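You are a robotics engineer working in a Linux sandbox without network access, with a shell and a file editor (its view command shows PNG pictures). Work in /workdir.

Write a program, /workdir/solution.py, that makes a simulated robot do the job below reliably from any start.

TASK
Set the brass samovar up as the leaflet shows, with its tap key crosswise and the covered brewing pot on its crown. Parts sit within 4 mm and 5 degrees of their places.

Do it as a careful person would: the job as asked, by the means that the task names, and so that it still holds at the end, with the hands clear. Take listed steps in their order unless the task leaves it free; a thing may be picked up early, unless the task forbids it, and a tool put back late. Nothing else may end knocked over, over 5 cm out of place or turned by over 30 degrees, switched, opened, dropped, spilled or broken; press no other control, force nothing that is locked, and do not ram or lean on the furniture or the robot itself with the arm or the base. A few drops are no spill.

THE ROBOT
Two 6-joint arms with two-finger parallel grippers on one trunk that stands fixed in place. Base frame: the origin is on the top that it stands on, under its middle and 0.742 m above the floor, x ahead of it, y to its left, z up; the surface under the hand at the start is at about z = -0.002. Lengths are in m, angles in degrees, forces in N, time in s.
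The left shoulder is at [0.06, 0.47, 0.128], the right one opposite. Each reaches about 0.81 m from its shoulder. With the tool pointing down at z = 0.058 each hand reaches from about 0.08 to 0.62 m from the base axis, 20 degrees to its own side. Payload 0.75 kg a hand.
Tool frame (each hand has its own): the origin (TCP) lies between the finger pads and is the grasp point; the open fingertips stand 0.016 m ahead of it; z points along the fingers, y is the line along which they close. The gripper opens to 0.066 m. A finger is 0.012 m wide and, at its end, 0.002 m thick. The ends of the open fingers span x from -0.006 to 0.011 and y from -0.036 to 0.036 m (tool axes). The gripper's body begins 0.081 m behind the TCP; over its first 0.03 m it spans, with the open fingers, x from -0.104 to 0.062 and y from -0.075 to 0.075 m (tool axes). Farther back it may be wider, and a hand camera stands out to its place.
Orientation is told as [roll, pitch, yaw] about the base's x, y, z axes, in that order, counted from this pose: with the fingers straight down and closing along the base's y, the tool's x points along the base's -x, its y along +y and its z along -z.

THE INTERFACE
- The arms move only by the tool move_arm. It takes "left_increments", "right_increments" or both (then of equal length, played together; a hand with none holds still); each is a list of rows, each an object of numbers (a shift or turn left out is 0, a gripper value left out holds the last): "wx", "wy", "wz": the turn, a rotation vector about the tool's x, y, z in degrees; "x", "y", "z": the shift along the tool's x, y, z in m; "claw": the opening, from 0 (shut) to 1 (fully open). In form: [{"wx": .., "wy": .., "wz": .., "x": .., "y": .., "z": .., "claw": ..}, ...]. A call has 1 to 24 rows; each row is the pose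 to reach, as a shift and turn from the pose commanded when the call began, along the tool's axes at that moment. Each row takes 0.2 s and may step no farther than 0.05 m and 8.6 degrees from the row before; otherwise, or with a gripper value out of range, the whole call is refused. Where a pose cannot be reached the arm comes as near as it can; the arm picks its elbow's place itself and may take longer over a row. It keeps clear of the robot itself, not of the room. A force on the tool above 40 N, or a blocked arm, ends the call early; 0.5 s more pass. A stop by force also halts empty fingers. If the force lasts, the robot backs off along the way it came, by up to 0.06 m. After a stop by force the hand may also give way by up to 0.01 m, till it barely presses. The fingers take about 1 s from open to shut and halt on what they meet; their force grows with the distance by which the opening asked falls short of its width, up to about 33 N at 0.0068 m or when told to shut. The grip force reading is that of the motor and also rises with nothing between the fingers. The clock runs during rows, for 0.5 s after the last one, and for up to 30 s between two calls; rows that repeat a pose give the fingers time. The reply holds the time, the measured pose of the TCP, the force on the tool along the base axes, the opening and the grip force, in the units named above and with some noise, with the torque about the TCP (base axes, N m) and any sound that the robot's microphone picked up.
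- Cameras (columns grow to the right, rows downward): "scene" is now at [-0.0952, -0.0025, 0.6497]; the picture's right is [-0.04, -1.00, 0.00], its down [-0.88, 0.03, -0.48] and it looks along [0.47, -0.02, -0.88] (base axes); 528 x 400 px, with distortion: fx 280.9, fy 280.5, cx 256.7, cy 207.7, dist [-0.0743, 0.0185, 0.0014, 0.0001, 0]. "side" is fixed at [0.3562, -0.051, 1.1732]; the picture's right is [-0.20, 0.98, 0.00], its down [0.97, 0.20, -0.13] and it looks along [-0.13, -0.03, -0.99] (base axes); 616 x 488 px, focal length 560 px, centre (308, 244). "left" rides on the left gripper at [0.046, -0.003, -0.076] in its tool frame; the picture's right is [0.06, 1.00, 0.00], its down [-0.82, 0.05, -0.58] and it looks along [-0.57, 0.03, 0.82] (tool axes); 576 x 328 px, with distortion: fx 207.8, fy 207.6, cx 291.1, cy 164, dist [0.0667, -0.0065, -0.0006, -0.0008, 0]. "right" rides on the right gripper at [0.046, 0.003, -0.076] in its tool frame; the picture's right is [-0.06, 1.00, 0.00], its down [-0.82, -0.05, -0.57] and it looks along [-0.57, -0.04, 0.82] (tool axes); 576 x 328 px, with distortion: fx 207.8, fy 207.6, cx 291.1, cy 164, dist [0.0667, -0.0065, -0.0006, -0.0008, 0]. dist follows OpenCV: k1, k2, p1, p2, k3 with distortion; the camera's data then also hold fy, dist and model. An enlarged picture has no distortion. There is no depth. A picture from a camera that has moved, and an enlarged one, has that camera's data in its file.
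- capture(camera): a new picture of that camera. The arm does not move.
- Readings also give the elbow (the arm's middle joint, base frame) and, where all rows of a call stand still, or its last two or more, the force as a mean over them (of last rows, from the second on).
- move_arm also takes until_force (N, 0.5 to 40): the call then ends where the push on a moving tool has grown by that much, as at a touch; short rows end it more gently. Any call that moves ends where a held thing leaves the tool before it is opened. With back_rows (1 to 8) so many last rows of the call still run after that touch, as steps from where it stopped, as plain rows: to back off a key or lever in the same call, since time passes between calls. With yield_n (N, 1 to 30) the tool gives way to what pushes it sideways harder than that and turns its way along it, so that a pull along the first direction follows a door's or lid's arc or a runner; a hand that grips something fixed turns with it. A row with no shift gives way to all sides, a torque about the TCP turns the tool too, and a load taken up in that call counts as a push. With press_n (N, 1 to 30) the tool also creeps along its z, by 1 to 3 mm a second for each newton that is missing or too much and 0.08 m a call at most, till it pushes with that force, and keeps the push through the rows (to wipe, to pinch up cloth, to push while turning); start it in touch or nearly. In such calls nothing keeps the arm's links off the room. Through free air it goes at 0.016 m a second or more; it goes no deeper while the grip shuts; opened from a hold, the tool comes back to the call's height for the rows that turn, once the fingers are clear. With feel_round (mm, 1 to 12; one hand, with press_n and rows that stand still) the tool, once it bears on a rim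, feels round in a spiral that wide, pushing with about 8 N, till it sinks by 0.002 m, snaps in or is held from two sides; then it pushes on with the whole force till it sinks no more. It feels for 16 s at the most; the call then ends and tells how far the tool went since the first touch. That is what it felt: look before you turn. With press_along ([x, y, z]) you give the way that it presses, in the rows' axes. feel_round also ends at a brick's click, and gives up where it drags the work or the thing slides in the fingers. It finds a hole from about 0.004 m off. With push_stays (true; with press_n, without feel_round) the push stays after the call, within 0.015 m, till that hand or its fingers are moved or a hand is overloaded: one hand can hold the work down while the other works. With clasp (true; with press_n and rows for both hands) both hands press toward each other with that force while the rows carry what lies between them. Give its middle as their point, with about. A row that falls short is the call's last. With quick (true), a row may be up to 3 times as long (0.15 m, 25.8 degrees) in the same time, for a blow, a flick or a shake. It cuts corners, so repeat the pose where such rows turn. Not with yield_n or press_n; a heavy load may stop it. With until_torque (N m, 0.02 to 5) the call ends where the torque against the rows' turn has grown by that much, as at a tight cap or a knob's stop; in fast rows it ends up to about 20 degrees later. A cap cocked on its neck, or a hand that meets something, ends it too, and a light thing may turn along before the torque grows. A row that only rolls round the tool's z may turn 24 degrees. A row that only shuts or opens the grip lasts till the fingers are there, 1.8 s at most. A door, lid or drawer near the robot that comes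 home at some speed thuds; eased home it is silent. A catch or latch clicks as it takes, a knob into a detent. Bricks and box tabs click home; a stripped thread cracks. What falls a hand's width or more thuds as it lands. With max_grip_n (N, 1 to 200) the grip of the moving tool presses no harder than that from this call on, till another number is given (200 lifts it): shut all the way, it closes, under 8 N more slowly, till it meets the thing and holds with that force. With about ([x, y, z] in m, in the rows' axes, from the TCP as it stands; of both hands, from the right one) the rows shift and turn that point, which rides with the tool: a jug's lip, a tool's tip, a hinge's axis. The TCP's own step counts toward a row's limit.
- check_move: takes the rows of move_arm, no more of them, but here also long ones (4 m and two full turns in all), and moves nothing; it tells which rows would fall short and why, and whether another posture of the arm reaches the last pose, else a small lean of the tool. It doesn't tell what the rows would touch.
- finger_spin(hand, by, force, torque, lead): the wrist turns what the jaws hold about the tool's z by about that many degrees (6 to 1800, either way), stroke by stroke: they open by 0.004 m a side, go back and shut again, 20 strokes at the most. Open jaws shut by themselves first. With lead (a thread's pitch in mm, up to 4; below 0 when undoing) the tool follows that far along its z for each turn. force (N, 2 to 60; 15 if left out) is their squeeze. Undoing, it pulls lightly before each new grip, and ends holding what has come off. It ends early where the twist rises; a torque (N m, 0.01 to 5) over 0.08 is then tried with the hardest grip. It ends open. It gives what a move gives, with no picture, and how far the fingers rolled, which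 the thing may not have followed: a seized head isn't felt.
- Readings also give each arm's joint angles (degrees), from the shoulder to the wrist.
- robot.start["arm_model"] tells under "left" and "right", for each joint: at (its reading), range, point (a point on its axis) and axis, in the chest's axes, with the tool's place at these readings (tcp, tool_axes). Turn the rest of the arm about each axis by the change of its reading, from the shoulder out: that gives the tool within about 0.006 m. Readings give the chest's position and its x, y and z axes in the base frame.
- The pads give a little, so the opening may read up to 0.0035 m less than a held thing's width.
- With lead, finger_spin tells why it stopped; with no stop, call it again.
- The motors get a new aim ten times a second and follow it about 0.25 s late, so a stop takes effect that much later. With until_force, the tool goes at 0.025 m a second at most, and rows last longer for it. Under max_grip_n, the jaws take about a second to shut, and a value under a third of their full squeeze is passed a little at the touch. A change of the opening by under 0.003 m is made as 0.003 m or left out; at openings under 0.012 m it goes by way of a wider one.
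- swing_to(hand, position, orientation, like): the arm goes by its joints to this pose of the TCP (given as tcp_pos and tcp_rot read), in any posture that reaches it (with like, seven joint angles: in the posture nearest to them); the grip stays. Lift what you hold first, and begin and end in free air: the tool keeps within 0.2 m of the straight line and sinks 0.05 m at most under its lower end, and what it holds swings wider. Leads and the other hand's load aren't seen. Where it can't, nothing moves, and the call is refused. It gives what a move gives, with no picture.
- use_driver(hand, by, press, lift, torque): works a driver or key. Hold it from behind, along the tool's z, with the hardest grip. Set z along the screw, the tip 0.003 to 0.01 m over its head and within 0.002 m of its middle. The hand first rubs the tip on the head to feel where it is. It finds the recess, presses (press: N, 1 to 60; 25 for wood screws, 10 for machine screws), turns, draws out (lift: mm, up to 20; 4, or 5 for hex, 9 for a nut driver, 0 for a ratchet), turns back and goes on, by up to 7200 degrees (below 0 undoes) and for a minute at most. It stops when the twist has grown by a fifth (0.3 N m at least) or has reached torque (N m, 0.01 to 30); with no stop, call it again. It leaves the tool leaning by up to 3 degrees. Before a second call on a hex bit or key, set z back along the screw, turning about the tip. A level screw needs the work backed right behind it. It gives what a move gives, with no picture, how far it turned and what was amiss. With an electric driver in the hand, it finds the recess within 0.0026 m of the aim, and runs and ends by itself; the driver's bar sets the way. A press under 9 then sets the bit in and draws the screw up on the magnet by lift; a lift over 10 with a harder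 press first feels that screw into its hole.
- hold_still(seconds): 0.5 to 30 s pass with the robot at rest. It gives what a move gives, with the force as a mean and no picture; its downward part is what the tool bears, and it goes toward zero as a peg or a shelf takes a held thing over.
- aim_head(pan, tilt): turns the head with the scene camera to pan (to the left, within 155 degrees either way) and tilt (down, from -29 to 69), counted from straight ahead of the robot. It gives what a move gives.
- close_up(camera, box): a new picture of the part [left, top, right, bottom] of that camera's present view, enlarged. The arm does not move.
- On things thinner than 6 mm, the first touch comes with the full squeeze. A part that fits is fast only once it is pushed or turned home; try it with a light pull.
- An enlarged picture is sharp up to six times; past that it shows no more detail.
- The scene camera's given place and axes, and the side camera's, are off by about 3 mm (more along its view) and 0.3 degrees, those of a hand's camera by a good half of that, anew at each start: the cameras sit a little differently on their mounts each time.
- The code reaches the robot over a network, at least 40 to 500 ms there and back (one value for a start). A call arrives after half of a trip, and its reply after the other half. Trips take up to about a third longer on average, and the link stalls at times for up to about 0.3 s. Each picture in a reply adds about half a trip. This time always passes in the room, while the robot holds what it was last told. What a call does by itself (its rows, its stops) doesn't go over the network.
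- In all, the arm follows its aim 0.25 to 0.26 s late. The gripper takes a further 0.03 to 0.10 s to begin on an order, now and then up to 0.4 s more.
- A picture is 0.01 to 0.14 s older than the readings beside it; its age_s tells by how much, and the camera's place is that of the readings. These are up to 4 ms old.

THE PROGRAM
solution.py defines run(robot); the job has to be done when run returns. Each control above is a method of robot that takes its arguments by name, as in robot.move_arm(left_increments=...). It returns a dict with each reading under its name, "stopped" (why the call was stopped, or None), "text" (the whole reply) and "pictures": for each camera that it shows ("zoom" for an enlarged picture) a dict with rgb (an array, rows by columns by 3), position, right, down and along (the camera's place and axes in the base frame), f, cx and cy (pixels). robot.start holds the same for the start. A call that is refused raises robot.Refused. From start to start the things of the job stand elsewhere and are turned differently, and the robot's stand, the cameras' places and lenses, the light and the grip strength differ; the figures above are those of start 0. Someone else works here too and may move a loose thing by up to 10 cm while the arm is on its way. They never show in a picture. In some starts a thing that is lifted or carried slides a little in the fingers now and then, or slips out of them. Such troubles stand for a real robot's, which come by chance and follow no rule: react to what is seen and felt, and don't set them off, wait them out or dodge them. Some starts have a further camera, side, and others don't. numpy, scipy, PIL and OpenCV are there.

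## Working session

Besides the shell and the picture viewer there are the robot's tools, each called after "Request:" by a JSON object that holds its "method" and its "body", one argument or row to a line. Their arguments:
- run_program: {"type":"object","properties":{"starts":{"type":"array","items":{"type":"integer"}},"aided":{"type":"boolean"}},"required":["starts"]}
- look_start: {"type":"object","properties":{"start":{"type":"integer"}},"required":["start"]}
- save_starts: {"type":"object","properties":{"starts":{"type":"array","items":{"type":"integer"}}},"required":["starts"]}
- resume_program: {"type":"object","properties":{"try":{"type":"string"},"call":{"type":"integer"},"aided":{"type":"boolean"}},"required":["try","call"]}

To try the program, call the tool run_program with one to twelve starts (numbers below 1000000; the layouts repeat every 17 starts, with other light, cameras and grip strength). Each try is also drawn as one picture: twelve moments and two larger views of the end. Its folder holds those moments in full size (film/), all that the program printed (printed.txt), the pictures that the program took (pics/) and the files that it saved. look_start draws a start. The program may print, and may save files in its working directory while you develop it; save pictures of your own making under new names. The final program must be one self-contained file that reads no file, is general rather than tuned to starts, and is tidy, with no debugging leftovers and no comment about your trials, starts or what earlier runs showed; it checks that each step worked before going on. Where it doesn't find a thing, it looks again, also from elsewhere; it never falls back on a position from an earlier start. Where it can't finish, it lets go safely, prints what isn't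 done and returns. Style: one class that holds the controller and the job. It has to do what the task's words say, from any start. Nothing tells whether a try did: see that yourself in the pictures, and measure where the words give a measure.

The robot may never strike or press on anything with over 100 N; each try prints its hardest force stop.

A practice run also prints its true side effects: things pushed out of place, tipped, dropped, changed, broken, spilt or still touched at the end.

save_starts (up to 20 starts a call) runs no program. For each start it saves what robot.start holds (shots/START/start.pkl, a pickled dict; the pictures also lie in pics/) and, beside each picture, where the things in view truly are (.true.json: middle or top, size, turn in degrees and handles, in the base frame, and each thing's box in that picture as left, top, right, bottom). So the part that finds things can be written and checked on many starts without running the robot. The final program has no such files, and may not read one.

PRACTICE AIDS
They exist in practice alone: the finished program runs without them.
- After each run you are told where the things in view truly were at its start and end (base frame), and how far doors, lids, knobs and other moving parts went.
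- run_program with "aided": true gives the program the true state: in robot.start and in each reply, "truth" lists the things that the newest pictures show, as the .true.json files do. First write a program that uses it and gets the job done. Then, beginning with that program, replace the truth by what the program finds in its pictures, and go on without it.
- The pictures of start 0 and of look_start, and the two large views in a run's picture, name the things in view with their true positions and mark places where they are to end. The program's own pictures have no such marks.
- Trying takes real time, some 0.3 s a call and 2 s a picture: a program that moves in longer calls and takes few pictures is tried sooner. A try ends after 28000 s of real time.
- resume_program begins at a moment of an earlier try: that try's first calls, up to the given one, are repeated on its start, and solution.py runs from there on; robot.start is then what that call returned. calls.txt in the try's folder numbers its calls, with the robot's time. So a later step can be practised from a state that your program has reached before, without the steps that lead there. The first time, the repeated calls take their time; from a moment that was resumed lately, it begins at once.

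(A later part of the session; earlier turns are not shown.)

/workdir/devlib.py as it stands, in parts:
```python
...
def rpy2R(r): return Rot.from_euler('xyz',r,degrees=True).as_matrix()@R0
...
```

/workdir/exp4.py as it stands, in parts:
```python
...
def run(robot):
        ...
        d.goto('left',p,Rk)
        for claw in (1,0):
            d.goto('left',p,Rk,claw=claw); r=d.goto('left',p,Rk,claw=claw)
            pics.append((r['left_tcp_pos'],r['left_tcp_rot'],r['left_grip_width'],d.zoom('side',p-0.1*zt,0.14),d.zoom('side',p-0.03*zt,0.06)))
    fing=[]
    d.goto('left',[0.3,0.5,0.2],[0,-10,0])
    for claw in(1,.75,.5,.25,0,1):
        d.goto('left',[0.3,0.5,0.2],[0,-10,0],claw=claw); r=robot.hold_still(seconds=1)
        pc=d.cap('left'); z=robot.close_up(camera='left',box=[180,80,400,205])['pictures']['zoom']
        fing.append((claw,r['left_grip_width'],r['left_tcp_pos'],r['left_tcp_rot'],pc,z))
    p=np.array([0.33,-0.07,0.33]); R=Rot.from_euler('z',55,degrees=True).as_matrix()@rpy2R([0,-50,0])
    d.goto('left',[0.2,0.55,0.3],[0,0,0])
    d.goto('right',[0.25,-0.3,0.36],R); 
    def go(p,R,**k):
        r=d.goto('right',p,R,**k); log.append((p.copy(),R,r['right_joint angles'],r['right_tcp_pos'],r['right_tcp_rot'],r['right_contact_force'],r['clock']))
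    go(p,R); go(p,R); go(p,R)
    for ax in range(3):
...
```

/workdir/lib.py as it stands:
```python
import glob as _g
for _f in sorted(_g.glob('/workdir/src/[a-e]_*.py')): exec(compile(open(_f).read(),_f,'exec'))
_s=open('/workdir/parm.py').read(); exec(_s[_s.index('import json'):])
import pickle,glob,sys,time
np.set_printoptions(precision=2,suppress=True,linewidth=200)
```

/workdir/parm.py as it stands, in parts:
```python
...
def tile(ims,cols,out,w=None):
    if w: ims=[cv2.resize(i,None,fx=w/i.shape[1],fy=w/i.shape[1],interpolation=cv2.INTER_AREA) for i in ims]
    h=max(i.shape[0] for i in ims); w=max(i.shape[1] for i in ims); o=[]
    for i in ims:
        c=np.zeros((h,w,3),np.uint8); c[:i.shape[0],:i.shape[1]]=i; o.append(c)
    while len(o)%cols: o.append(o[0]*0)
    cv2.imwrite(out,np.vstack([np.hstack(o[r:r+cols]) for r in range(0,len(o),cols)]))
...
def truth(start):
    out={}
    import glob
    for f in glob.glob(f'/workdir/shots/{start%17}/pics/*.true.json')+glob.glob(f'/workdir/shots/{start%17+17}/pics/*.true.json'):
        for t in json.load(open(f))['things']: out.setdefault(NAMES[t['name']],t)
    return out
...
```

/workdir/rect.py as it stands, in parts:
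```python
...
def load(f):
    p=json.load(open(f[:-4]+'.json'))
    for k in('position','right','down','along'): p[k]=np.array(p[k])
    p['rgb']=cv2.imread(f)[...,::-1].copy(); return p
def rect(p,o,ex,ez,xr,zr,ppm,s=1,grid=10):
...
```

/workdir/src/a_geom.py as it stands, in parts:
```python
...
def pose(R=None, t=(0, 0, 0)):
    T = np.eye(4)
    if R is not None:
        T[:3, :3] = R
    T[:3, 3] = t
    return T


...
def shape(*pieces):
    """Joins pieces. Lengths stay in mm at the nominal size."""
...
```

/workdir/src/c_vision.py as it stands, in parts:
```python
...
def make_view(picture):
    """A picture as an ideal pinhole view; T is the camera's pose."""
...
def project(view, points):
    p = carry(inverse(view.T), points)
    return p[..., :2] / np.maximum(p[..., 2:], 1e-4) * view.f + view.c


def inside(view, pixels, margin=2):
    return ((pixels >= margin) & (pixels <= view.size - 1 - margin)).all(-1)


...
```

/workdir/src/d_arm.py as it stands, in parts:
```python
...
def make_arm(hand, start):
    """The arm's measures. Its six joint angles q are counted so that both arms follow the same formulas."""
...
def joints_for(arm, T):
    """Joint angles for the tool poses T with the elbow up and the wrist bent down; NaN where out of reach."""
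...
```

```bash
cd /workdir && cat > t4.py <<'E'
from lib import *
import rect as rc
from devlib import rpy2R
start,pics,fing,log=pickle.load(open('runs/007_start21/log.pkl','rb'))
ims=[]
for i in (0,2,3):
    p,rot,w,z1,z2=pics[i]; R=rpy2R(rot); print(w,rot)
    ims.append(rc.rect(z1,np.array(p),R[:,1] if i<2 else R[:,0],-R[:,2],(-115,95) if i>=2 else (-95,95),(-30,235),3,1,20))
tile(ims,3,'tmp/a.png')
tile([f[4]['rgb'][...,::-1] for f in fing[:6]],3,'tmp/b.png')
print([f[1] for f in fing])
arm=make_arm('right',start); q0=None
for p,R,q,pm,rm,F,c in log:
    qc=joints_for(arm,pose(R,p)); q=np.array(q)[arm.moving]*DEG*arm.sign
    qm=joints_for(arm,pose(rpy2R(rm),pm))
    if q0 is None: q0=qc; print(qc/DEG,q/DEG,qm/DEG); p0=p
    print(((p-p0)*1e3).round(0),((qc-q0)/DEG).round(1),'lag',((qc-qm)/DEG).round(2),((p-pm)*1e3).round(1),F)
E
python3 t4.py
```

```text
0.066 [-0.6, 11.9, -9.9]
0.066 [-12.1, -0.8, -99.8]
0.0 [-12.1, -0.5, -99.8]
[0.066, 0.0499, 0.033, 0.0169, 0.0, 0.066]
[56.44 -5.47 90.49 -1.56 45.    2.02] [56.  -5.1 91.7 -1.2 45.5  1.4] [55.98 -5.11 91.69 -1.16 45.52  1.47]
[0. 0. 0.] [0. 0. 0. 0. 0. 0.] lag [ 0.45 -0.36 -1.21 -0.39 -0.53  0.55] [-1.1  3.5 13.9] [-1.7, -2.9, -2.2]
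[0. 0. 0.] [0. 0. 0. 0. 0. 0.] lag [ 0.47 -0.53 -1.03 -0.38 -0.43  0.62] [-1.9  2.7 13.7] [-2.3, -3.0, -1.8]
[0. 0. 0.] [0. 0. 0. 0. 0. 0.] lag [ 0.47 -0.53 -1.03 -0.38 -0.43  0.62] [-1.9  2.7 13.7] [-1.7, -3.5, -2.4]
[2. 0. 0.] [-0.3  0.2 -0.2  0.3  0.  -0.4] lag [ 0.18 -0.54 -0.91 -0.23 -0.44  0.26] [-0.3  1.3 12.9] [-2.6, -2.9, -2.5]
[4. 0. 0.] [-0.6  0.4 -0.5  0.6  0.  -0.8] lag [-0.12 -0.63 -0.8  -0.08 -0.37 -0.1 ] [ 1.1 -0.5 12.6] [-1.8, -3.5, -3.5]
[6. 0. 0.] [-0.9  0.6 -0.7  0.9  0.1 -1.2] lag [-0.26 -0.52 -1.01  0.07 -0.37 -0.3 ] [ 2.2 -0.3 13.3] [-3.1, -3.3, -2.7]
[8. 0. 0.] [-1.1  0.9 -0.9  1.2  0.1 -1.6] lag [-0.25 -0.56 -0.84 -0.07 -0.4  -0.19] [ 2.2 -0.8 12.4] [-2.3, -3.3, -2.6]
[10.  0.  0.] [-1.4  1.1 -1.2  1.5  0.1 -2. ] lag [-0.34 -0.43 -1.1   0.04 -0.27 -0.32] [ 3.  -0.6 13. ] [-3.8, -3.8, -2.8]
[8. 0. 0.] [-1.1  0.9 -0.9  1.2  0.1 -1.6] lag [-0.1  -0.65 -0.85 -0.05 -0.3  -0.04] [ 0.8 -0.5 13. ] [-0.4, -1.5, -2.5]
[6. 0. 0.] [-0.9  0.6 -0.7  0.9  0.1 -1.2] lag [ 0.17 -0.87 -0.6  -0.17 -0.32  0.29] [-1.5 -0.3 13. ] [0.2, -0.5, -0.7]
[4. 0. 0.] [-0.6  0.4 -0.5  0.6  0.  -0.8] lag [ 0.32 -1.1  -0.33 -0.12 -0.37  0.22] [-3.3 -0.5 12.9] [2.1, 2.7, 1.3]
[2. 0. 0.] [-0.3  0.2 -0.2  0.3  0.  -0.4] lag [ 0.31 -1.31 -0.3  -0.09 -0.38  0.25] [-3.7 -1.1 14.5] [2.4, 1.6, 2.5]
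[0. 0. 0.] [0. 0. 0. 0. 0. 0.] lag [ 0.44 -1.38 -0.17 -0.23 -0.35  0.43] [-4.6 -1.2 13.9] [3.8, 4.0, 2.7]
[-2.  0.  0.] [ 0.3 -0.2  0.2 -0.3 -0.   0.4] lag [ 0.36 -1.43 -0.09 -0.17 -0.48  0.33] [-4.2 -1.5 14. ] [2.3, 3.3, 1.8]
[-4.  0.  0.] [ 0.6 -0.4  0.5 -0.6 -0.   0.8] lag [ 0.48 -1.55  0.07 -0.3  -0.51  0.49] [-5.1 -1.7 13.9] [2.6, 2.9, 1.6]
[-6.  0.  0.] [ 0.9 -0.6  0.7 -1.  -0.   1.2] lag [ 0.5  -1.49  0.06 -0.38 -0.57  0.49] [-4.9 -1.4 13.5] [2.6, 3.7, 2.3]
[-3.  0.  0.] [ 0.4 -0.3  0.3 -0.5 -0.   0.6] lag [-0.03 -1.12 -0.39 -0.11 -0.39 -0.11] [-0.8 -2.1 13.5] [1.7, 2.3, 1.2]
[-3.  2.  0.] [ 0.6  0.  -0.  -0.7  0.   0.9] lag [ 0.2  -0.8  -0.74 -0.25 -0.35  0.34] [-1.2  0.2 13.5] [0.2, -0.9, -0.2]
[-3.  4.  0.] [ 0.8  0.3 -0.4 -0.9  0.1  1.1] lag [ 0.32 -0.58 -0.91 -0.14 -0.41  0.26] [-1.6  1.9 13.1] [-2.0, -2.7, -2.9]
[-3.  6.  0.] [ 1.   0.6 -0.7 -1.1  0.1  1.4] lag [ 0.28 -0.42 -0.8  -0.1  -0.48  0.22] [-1.2  2.2 11.1] [-2.4, -3.8, -2.0]
[-3.  8.  0.] [ 1.2  1.  -1.1 -1.3  0.2  1.7] lag [ 0.37 -0.31 -1.07 -0.2  -0.42  0.34] [-1.2  3.1 12.1] [-1.7, -4.6, -2.5]
[-3. 10.  0.] [ 1.4  1.3 -1.4 -1.5  0.2  1.9] lag [ 0.39 -0.33 -0.94 -0.23 -0.43  0.37] [-1.5  2.9 11.3] [-2.0, -4.4, -3.0]
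[-3.  8.  0.] [ 1.2  1.  -1.1 -1.3  0.2  1.7] lag [ 0.21 -0.65 -0.57 -0.03 -0.48  0.12] [-1.5  0.9 11.3] [-1.3, -1.9, -1.6]
[-3.  6.  0.] [ 1.   0.6 -0.7 -1.1  0.1  1.4] lag [-0.05 -1.01 -0.19  0.03 -0.5  -0.23] [-0.8 -1.8 11.4] [1.4, 2.3, 1.9]
[-3.  4.  0.] [ 0.8  0.3 -0.4 -0.9  0.1  1.1] lag [-0.19 -1.36  0.11 -0.08 -0.65 -0.18] [-0.4 -3.8 12.4] [1.9, 3.5, 1.8]
[-3.  2.  0.] [ 0.6  0.  -0.  -0.7  0.   0.9] lag [-0.21 -1.51  0.13 -0.15 -0.61 -0.07] [-0.4 -4.5 13.4] [2.5, 4.7, 1.9]
[-3.  0.  0.] [ 0.4 -0.3  0.3 -0.5 -0.   0.6] lag [-0.2  -1.41 -0.06 -0.05 -0.63 -0.2 ] [-0.3 -3.7 14. ] [2.4, 2.8, 3.2]
[-3. -2.  0.] [ 0.2 -0.6  0.7 -0.3 -0.1  0.3] lag [-0.27 -1.54  0.03  0.03 -0.58 -0.3 ] [-0.4 -4.5 14.3] [2.2, 4.9, 1.4]
[-3. -4.  0.] [ 0.1 -0.9  1.  -0.1 -0.1  0.1] lag [-0.26 -1.48  0.12  0.02 -0.65 -0.28] [-0.4 -4.3 13.1] [2.6, 4.2, 1.7]
[-3. -6.  0.] [-0.1 -1.3  1.4  0.2 -0.1 -0.2] lag [-0.21 -1.47  0.03  0.02 -0.65 -0.18] [-0.6 -3.9 13.8] [2.7, 4.5, 2.0]
[-3. -3.  0.] [ 0.1 -0.8  0.9 -0.2 -0.1  0.2] lag [ 0.1  -0.98 -0.53 -0.28 -0.58  0.3 ] [-0.7 -0.7 13.9] [1.1, 0.6, -0.7]
[-3. -3.  2.] [ 0.1 -0.8  0.4 -0.2  0.3  0.2] lag [ 0.09 -0.92 -0.98 -0.08 -0.29  0.21] [-0.8 -0.2 16.2] [0.0, -1.3, -1.9]
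[-3. -3.  4.] [ 0.1 -0.7  0.  -0.1  0.7  0.2] lag [ 0.12 -0.89 -1.3  -0.11 -0.11  0.25] [-0.8  0.1 17.9] [-1.0, -1.7, -3.0]
[-3. -3.  6.] [ 0.1 -0.7 -0.4 -0.1  1.1  0.2] lag [ 0.13 -0.85 -1.02 -0.15 -0.23  0.22] [-0.9 -0.1 15.7] [-0.9, -1.4, -3.1]
[-3. -3.  8.] [ 0.1 -0.6 -0.8 -0.1  1.5  0.1] lag [ 0.13 -0.82 -1.31 -0.16 -0.07  0.22] [-0.8  0.1 17.3] [-1.0, -1.1, -2.9]
[-3. -3. 10.] [ 0.1 -0.6 -1.3 -0.1  1.9  0.1] lag [ 0.1  -0.73 -1.15 -0.12 -0.22  0.18] [-0.5  0.2 15.7] [-2.7, -1.7, -3.0]
[-3. -3.  8.] [ 0.1 -0.6 -0.8 -0.1  1.5  0.1] lag [ 0.09 -0.8  -0.59 -0.13 -0.7   0.18] [-0.5  0.1 13.2] [0.2, 0.1, -0.9]
[-3. -3.  6.] [ 0.1 -0.7 -0.4 -0.1  1.1  0.2] lag [ 0.09 -0.83 -0.18 -0.11 -0.59  0.18] [-1.1 -0.8  9.9] [1.4, 2.0, 1.9]
[-3. -3.  4.] [ 0.1 -0.7  0.  -0.1  0.7  0.2] lag [ 0.06 -0.85 -0.04  0.05 -0.71  0.06] [-1.3 -0.7  9.3] [1.4, 1.8, 1.8]
[-3. -3.  2.] [ 0.1 -0.8  0.4 -0.2  0.3  0.2] lag [ 0.04 -0.94 -0.02  0.07 -0.74  0.02] [-1.3 -1.  10. ] [2.7, 2.9, 2.2]
[-3. -3.  0.] [ 0.1 -0.8  0.9 -0.2 -0.1  0.2] lag [ 0.06 -0.95  0.06  0.05 -0.81  0.06] [-1.4 -0.9  9.6] [2.2, 1.5, 1.9]
[-3. -3. -2.] [ 0.1 -0.8  1.3 -0.2 -0.5  0.2] lag [ 0.07 -0.95  0.05  0.04 -0.61  0.06] [-1.7 -1.2  9.1] [1.9, 2.0, 2.4]
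[-3. -3. -4.] [ 0.1 -0.8  1.7 -0.2 -0.8  0.2] lag [ 0.06 -1.02 -0.09  0.05 -0.59  0.05] [-1.6 -1.2 10.8] [2.0, 1.7, 2.2]
[-3. -3. -6.] [ 0.1 -0.9  2.1 -0.2 -1.2  0.3] lag [ 0.02 -1.02  0.01  0.09 -0.69 -0.01] [-1.4 -1.3 10.3] [1.9, 3.4, 2.2]
[-3. -3. -3.] [ 0.1 -0.8  1.5 -0.2 -0.6  0.2] lag [ 0.07 -1.02 -0.54 -0.09 -0.24  0.14] [-1.3 -1.3 13.4] [0.9, 1.7, 0.0]
[-3. -3. -3.] [ 0.8 -0.8  1.5 -2.3 -0.6  2.1] lag [ 0.46 -1.01 -0.56 -0.41 -0.51  0.63] [-3.   0.7 14.2] [1.0, -0.5, -0.7]
[-3. -3. -3.] [ 1.4 -0.8  1.4 -4.4 -0.4  4. ] lag [ 0.48 -0.98 -0.58 -0.42 -0.1   0.63] [-3.5  0.1 13.1] [1.0, 1.1, -0.3]
[-3. -3. -3.] [ 2.  -0.7  1.4 -6.4 -0.3  5.9] lag [ 0.36 -0.89 -0.67 -0.38 -0.3   0.46] [-2.3  0.4 13.6] [0.9, -0.2, -1.6]
[-3. -3. -3.] [ 1.4 -0.8  1.4 -4.4 -0.4  4. ] lag [-0.19 -0.95 -0.6  -0.2  -0.55  0.05] [ 1.2 -1.7 14.1] [-1.2, 0.3, -1.3]
[-3. -3. -3.] [ 0.8 -0.8  1.5 -2.3 -0.6  2.1] lag [-0.31 -0.97 -0.59  0.34 -0.37 -0.28] [ 0.7 -2.  13.6] [-0.6, 0.8, 0.1]
[-3. -3. -3.] [ 0.1 -0.8  1.5 -0.2 -0.6  0.2] lag [-0.08 -1.   -0.55 -0.16 -0.35 -0.04] [ 0.  -1.8 13.6] [0.6, 2.5, 1.0]
[-3. -3. -3.] [-0.5 -0.8  1.5  1.9 -0.7 -1.7] lag [-0.25 -0.99 -0.53 -0.05 -0.27 -0.16] [ 0.9 -2.6 13.2] [0.0, 0.9, -0.7]
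[-3. -3. -3.] [-1.1 -0.8  1.5  4.  -0.7 -3.6] lag [-0.25 -0.96 -0.58  0.2  -0.24 -0.46] [ 0.5 -2.2 13.3] [0.8, 2.2, 0.4]
[-3. -3. -3.] [ 0.1 -0.8  1.5 -0.2 -0.6  0.2] lag [ 0.19 -1.04 -0.48  0.07 -0.28  0.11] [-2.5 -0.6 13.2] [0.7, 0.4, 0.1]
[-3. -3. -3.] [ 0.1 -0.4  0.5 -0.1  0.9  0.2] lag [ 0.15 -0.52 -1.    0.25 -0.19 -0.04] [-1.2  1.6 12.6] [-1.0, -2.8, -3.0]
[-3. -3. -3.] [ 0.1  0.1 -0.6 -0.   2.4  0.1] lag [ 0.15 -0.05 -1.48  0.17  0.33 -0.18] [-0.3  2.5 11.1] [-1.9, -3.5, -2.6]
[-3. -3. -3.] [ 0.1  0.6 -1.6  0.1  4.   0. ] lag [ 0.22 -0.24 -1.15 -0.35 -0.1   0.43] [ 0.1  1.9 11.2] [-0.9, -3.2, -2.3]
[-3. -3. -3.] [ 0.1  0.1 -0.6 -0.   2.4  0.1] lag [ 0.15 -0.83  0.04  0.04 -0.61  0.27] [-2.  -0.4  8.2] [1.6, 1.3, 2.3]
[-3. -3. -3.] [ 0.1 -0.4  0.5 -0.1  0.9  0.2] lag [ 0.17 -1.29 -0.04  0.07 -0.57  0.11] [-3.  -1.5 12.6] [4.0, 2.7, 1.2]
[-3. -3. -3.] [ 0.1 -0.8  1.5 -0.2 -0.6  0.2] lag [ 0.17 -1.4  -0.09  0.11 -0.42 -0.13] [-3.4 -2.  13.5] [3.2, 4.3, 1.6]
[-3. -3. -3.] [ 0.2 -1.3  2.5 -0.3 -2.2  0.3] lag [ 0.17 -1.41 -0.01  0.18 -0.69 -0.05] [-3.3 -1.6 13.7] [3.4, 3.3, 2.2]
[-3. -3. -3.] [ 0.2 -1.7  3.5 -0.4 -3.8  0.4] lag [ 0.19 -1.24 -0.29 -0.35 -0.36  0.22] [-2.2 -1.9 13.7] [2.1, 4.1, 2.6]
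[-3. -3. -3.] [ 0.1 -0.8  1.5 -0.2 -0.6  0.2] lag [ 0.14 -0.38 -1.14  0.2   0.02 -0.15] [-0.9  1.7 12.1] [-2.1, -2.9, -2.0]
[-3. -3. -3.] [ 0.1 -0.8  1.5 -0.2 -0.6  1.2] lag [ 0.13 -0.4  -0.83  0.04 -0.46  0.17] [-0.3  1.8 11.1] [-2.0, -3.5, -2.6]
[-3. -3. -3.] [ 0.1 -0.8  1.5 -0.2 -0.6  2.2] lag [ 0.15 -0.42 -0.76  0.26 -0.21  0.1 ] [-1.3  1.5 10. ] [-0.4, -0.5, 0.3]
[-3. -3. -3.] [ 0.1 -0.8  1.5 -0.2 -0.6  3.2] lag [ 0.18 -0.43 -0.75  0.16 -0.17  0.27] [-1.4  1.4  9.9] [0.9, -1.6, -0.1]
[-3. -3. -3.] [ 0.1 -0.8  1.5 -0.2 -0.6  2.2] lag [ 0.16 -0.43 -0.73  0.24 -0.6  -0.62] [-0.9  2.2 10.9] [-2.1, -2.2, -2.3]
[-3. -3. -3.] [ 0.1 -0.8  1.5 -0.2 -0.6  1.2] lag [ 0.18 -0.42 -0.74 -0.17 -0.31 -0.25] [-0.5  1.2 10.2] [-1.5, -3.4, -1.4]
[-3. -3. -3.] [ 0.1 -0.8  1.5 -0.2 -0.6  0.2] lag [ 0.17 -0.43 -0.73 -0.3  -0.34 -0.09] [-0.2  1.  10.2] [-2.0, -3.0, -1.0]
[-3. -3. -3.] [ 0.1 -0.8  1.5 -0.2 -0.6 -0.8] lag [ 0.17 -0.43 -0.71 -0.44 -0.35  0.06] [ 0.1  0.8 10.1] [-1.9, -1.4, -1.5]
[-3. -3. -3.] [ 0.1 -0.8  1.5 -0.2 -0.6 -1.8] lag [ 0.16 -0.42 -0.74 -0.25 -0.4   0.05] [-0.1  1.2 10.4] [-1.5, -2.5, -0.8]
[-3. -3. -3.] [ 0.1 -0.8  1.5 -0.2 -0.6  0.2] lag [ 0.15 -0.39 -0.75 -0.06 -0.35  0.65] [-0.4  1.4 10.1] [-0.8, -1.2, -0.9]
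```

View /workdir/tmp/a.png

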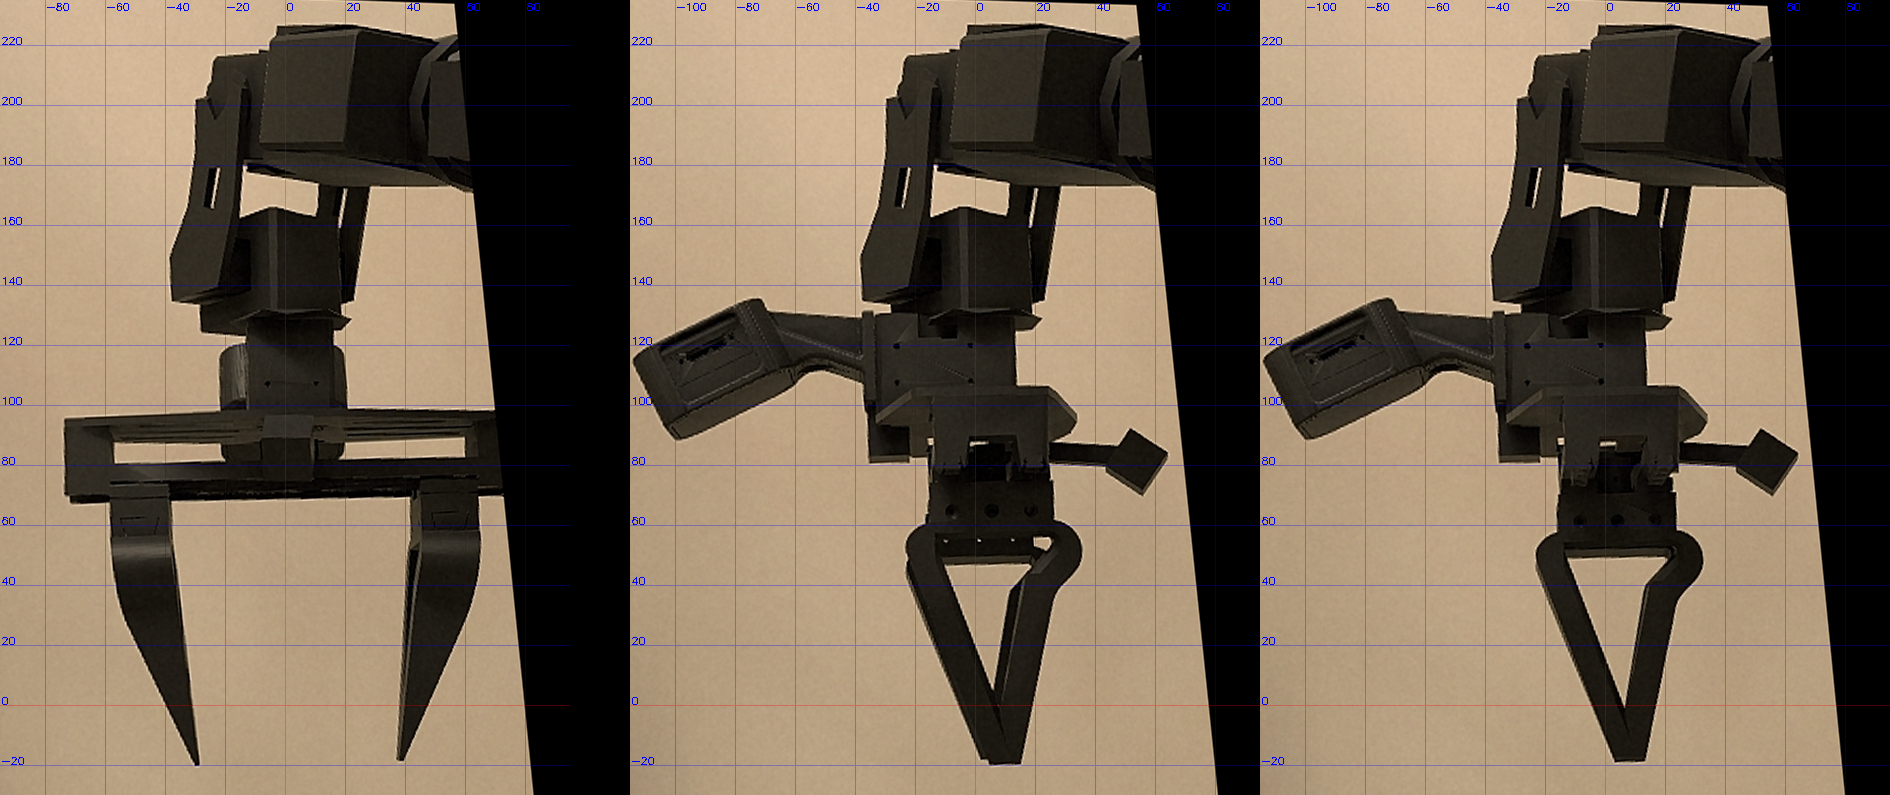

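View /workdir/tmp/b.png

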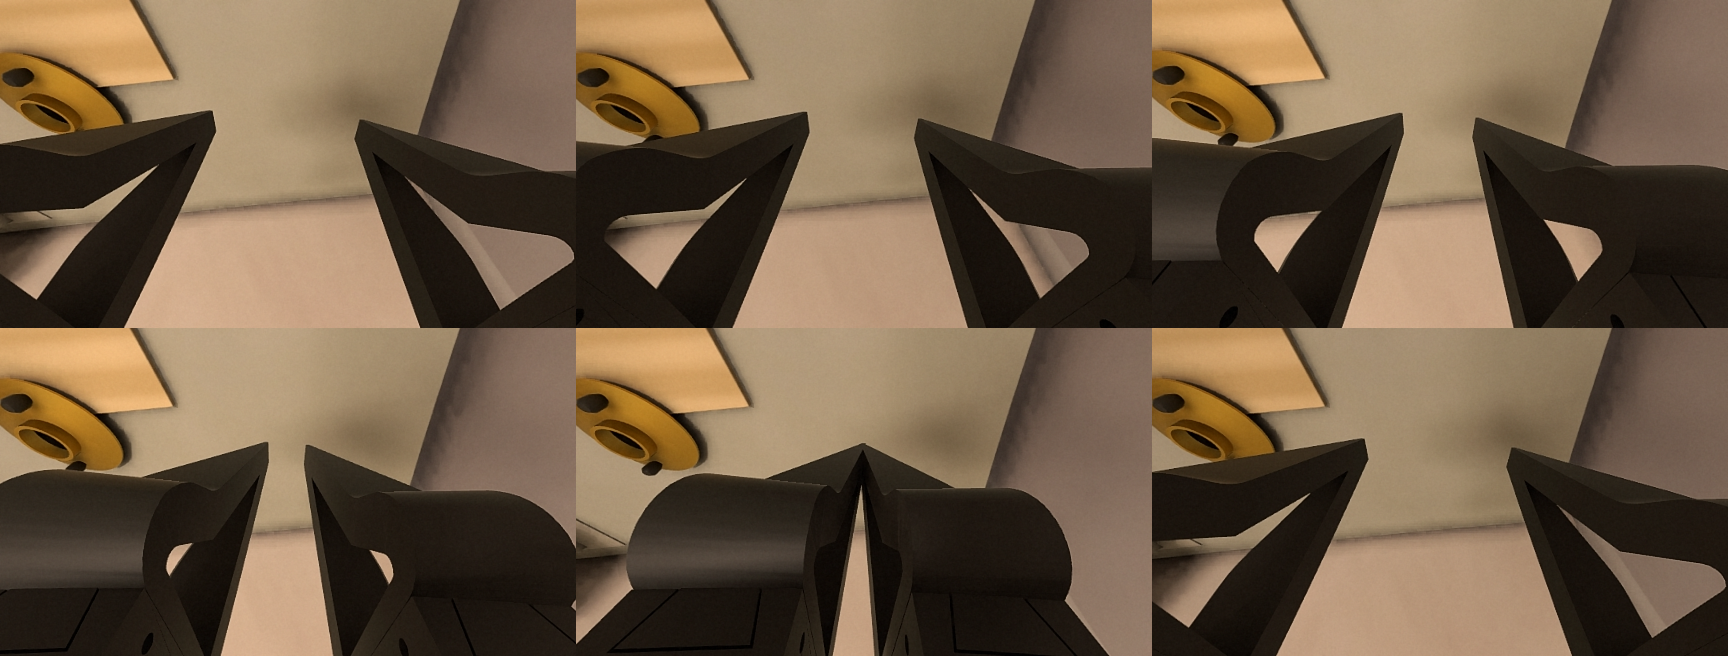

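```bash
cd /workdir
cat > t5.py <<'E'
from lib import *
ims=[]
for st,c in [(0,'scene'),(9,'scene'),(12,'scene'),(21,'scene'),(26,'scene'),(10,'scene'),(14,'side'),(16,'side'),(2,'left')]:
    d=pickle.load(open(f'shots/{st}/start.pkl','rb')); v=make_view(d['pictures'][c])
    g=np.array([(x,y,0) for x in np.arange(0,.55,.03) for y in np.arange(-.4,.4,.03)]); px=project(v,g); px=px[inside(v,px)].astype(int)
    L=v.log; a=L[...,0]-L[...,2]; 
    s=L[px[:,1],px[:,0]]; s=s[s.mean(1)>np.percentile(s.mean(1),40)]; ar=np.percentile(s[:,0]-s[:,2],30)
    m=cv2.applyColorMap(np.uint8(np.clip((a-ar+.5)/1.7,0,1)*255),cv2.COLORMAP_TURBO)
    ims.append(m)
ims[-1][-20:,:510]=cv2.applyColorMap(np.uint8(np.arange(510)//2)[None].repeat(20,0),cv2.COLORMAP_TURBO)
for x in (-.3,0,.3,.6,.9): cv2.putText(ims[-1],str(x),(int((x+.5)/1.7*510)-8,ims[-1].shape[0]-5),0,.5,(0,0,0))
tile(ims,3,'tmp/a.png',w=560)
import rect as rc
p=rc.load('runs/002_start3/pics/001_zoom.png')
print(truth(3).get('leaflet'))
E
python3 t5.py
```

```text
None
```

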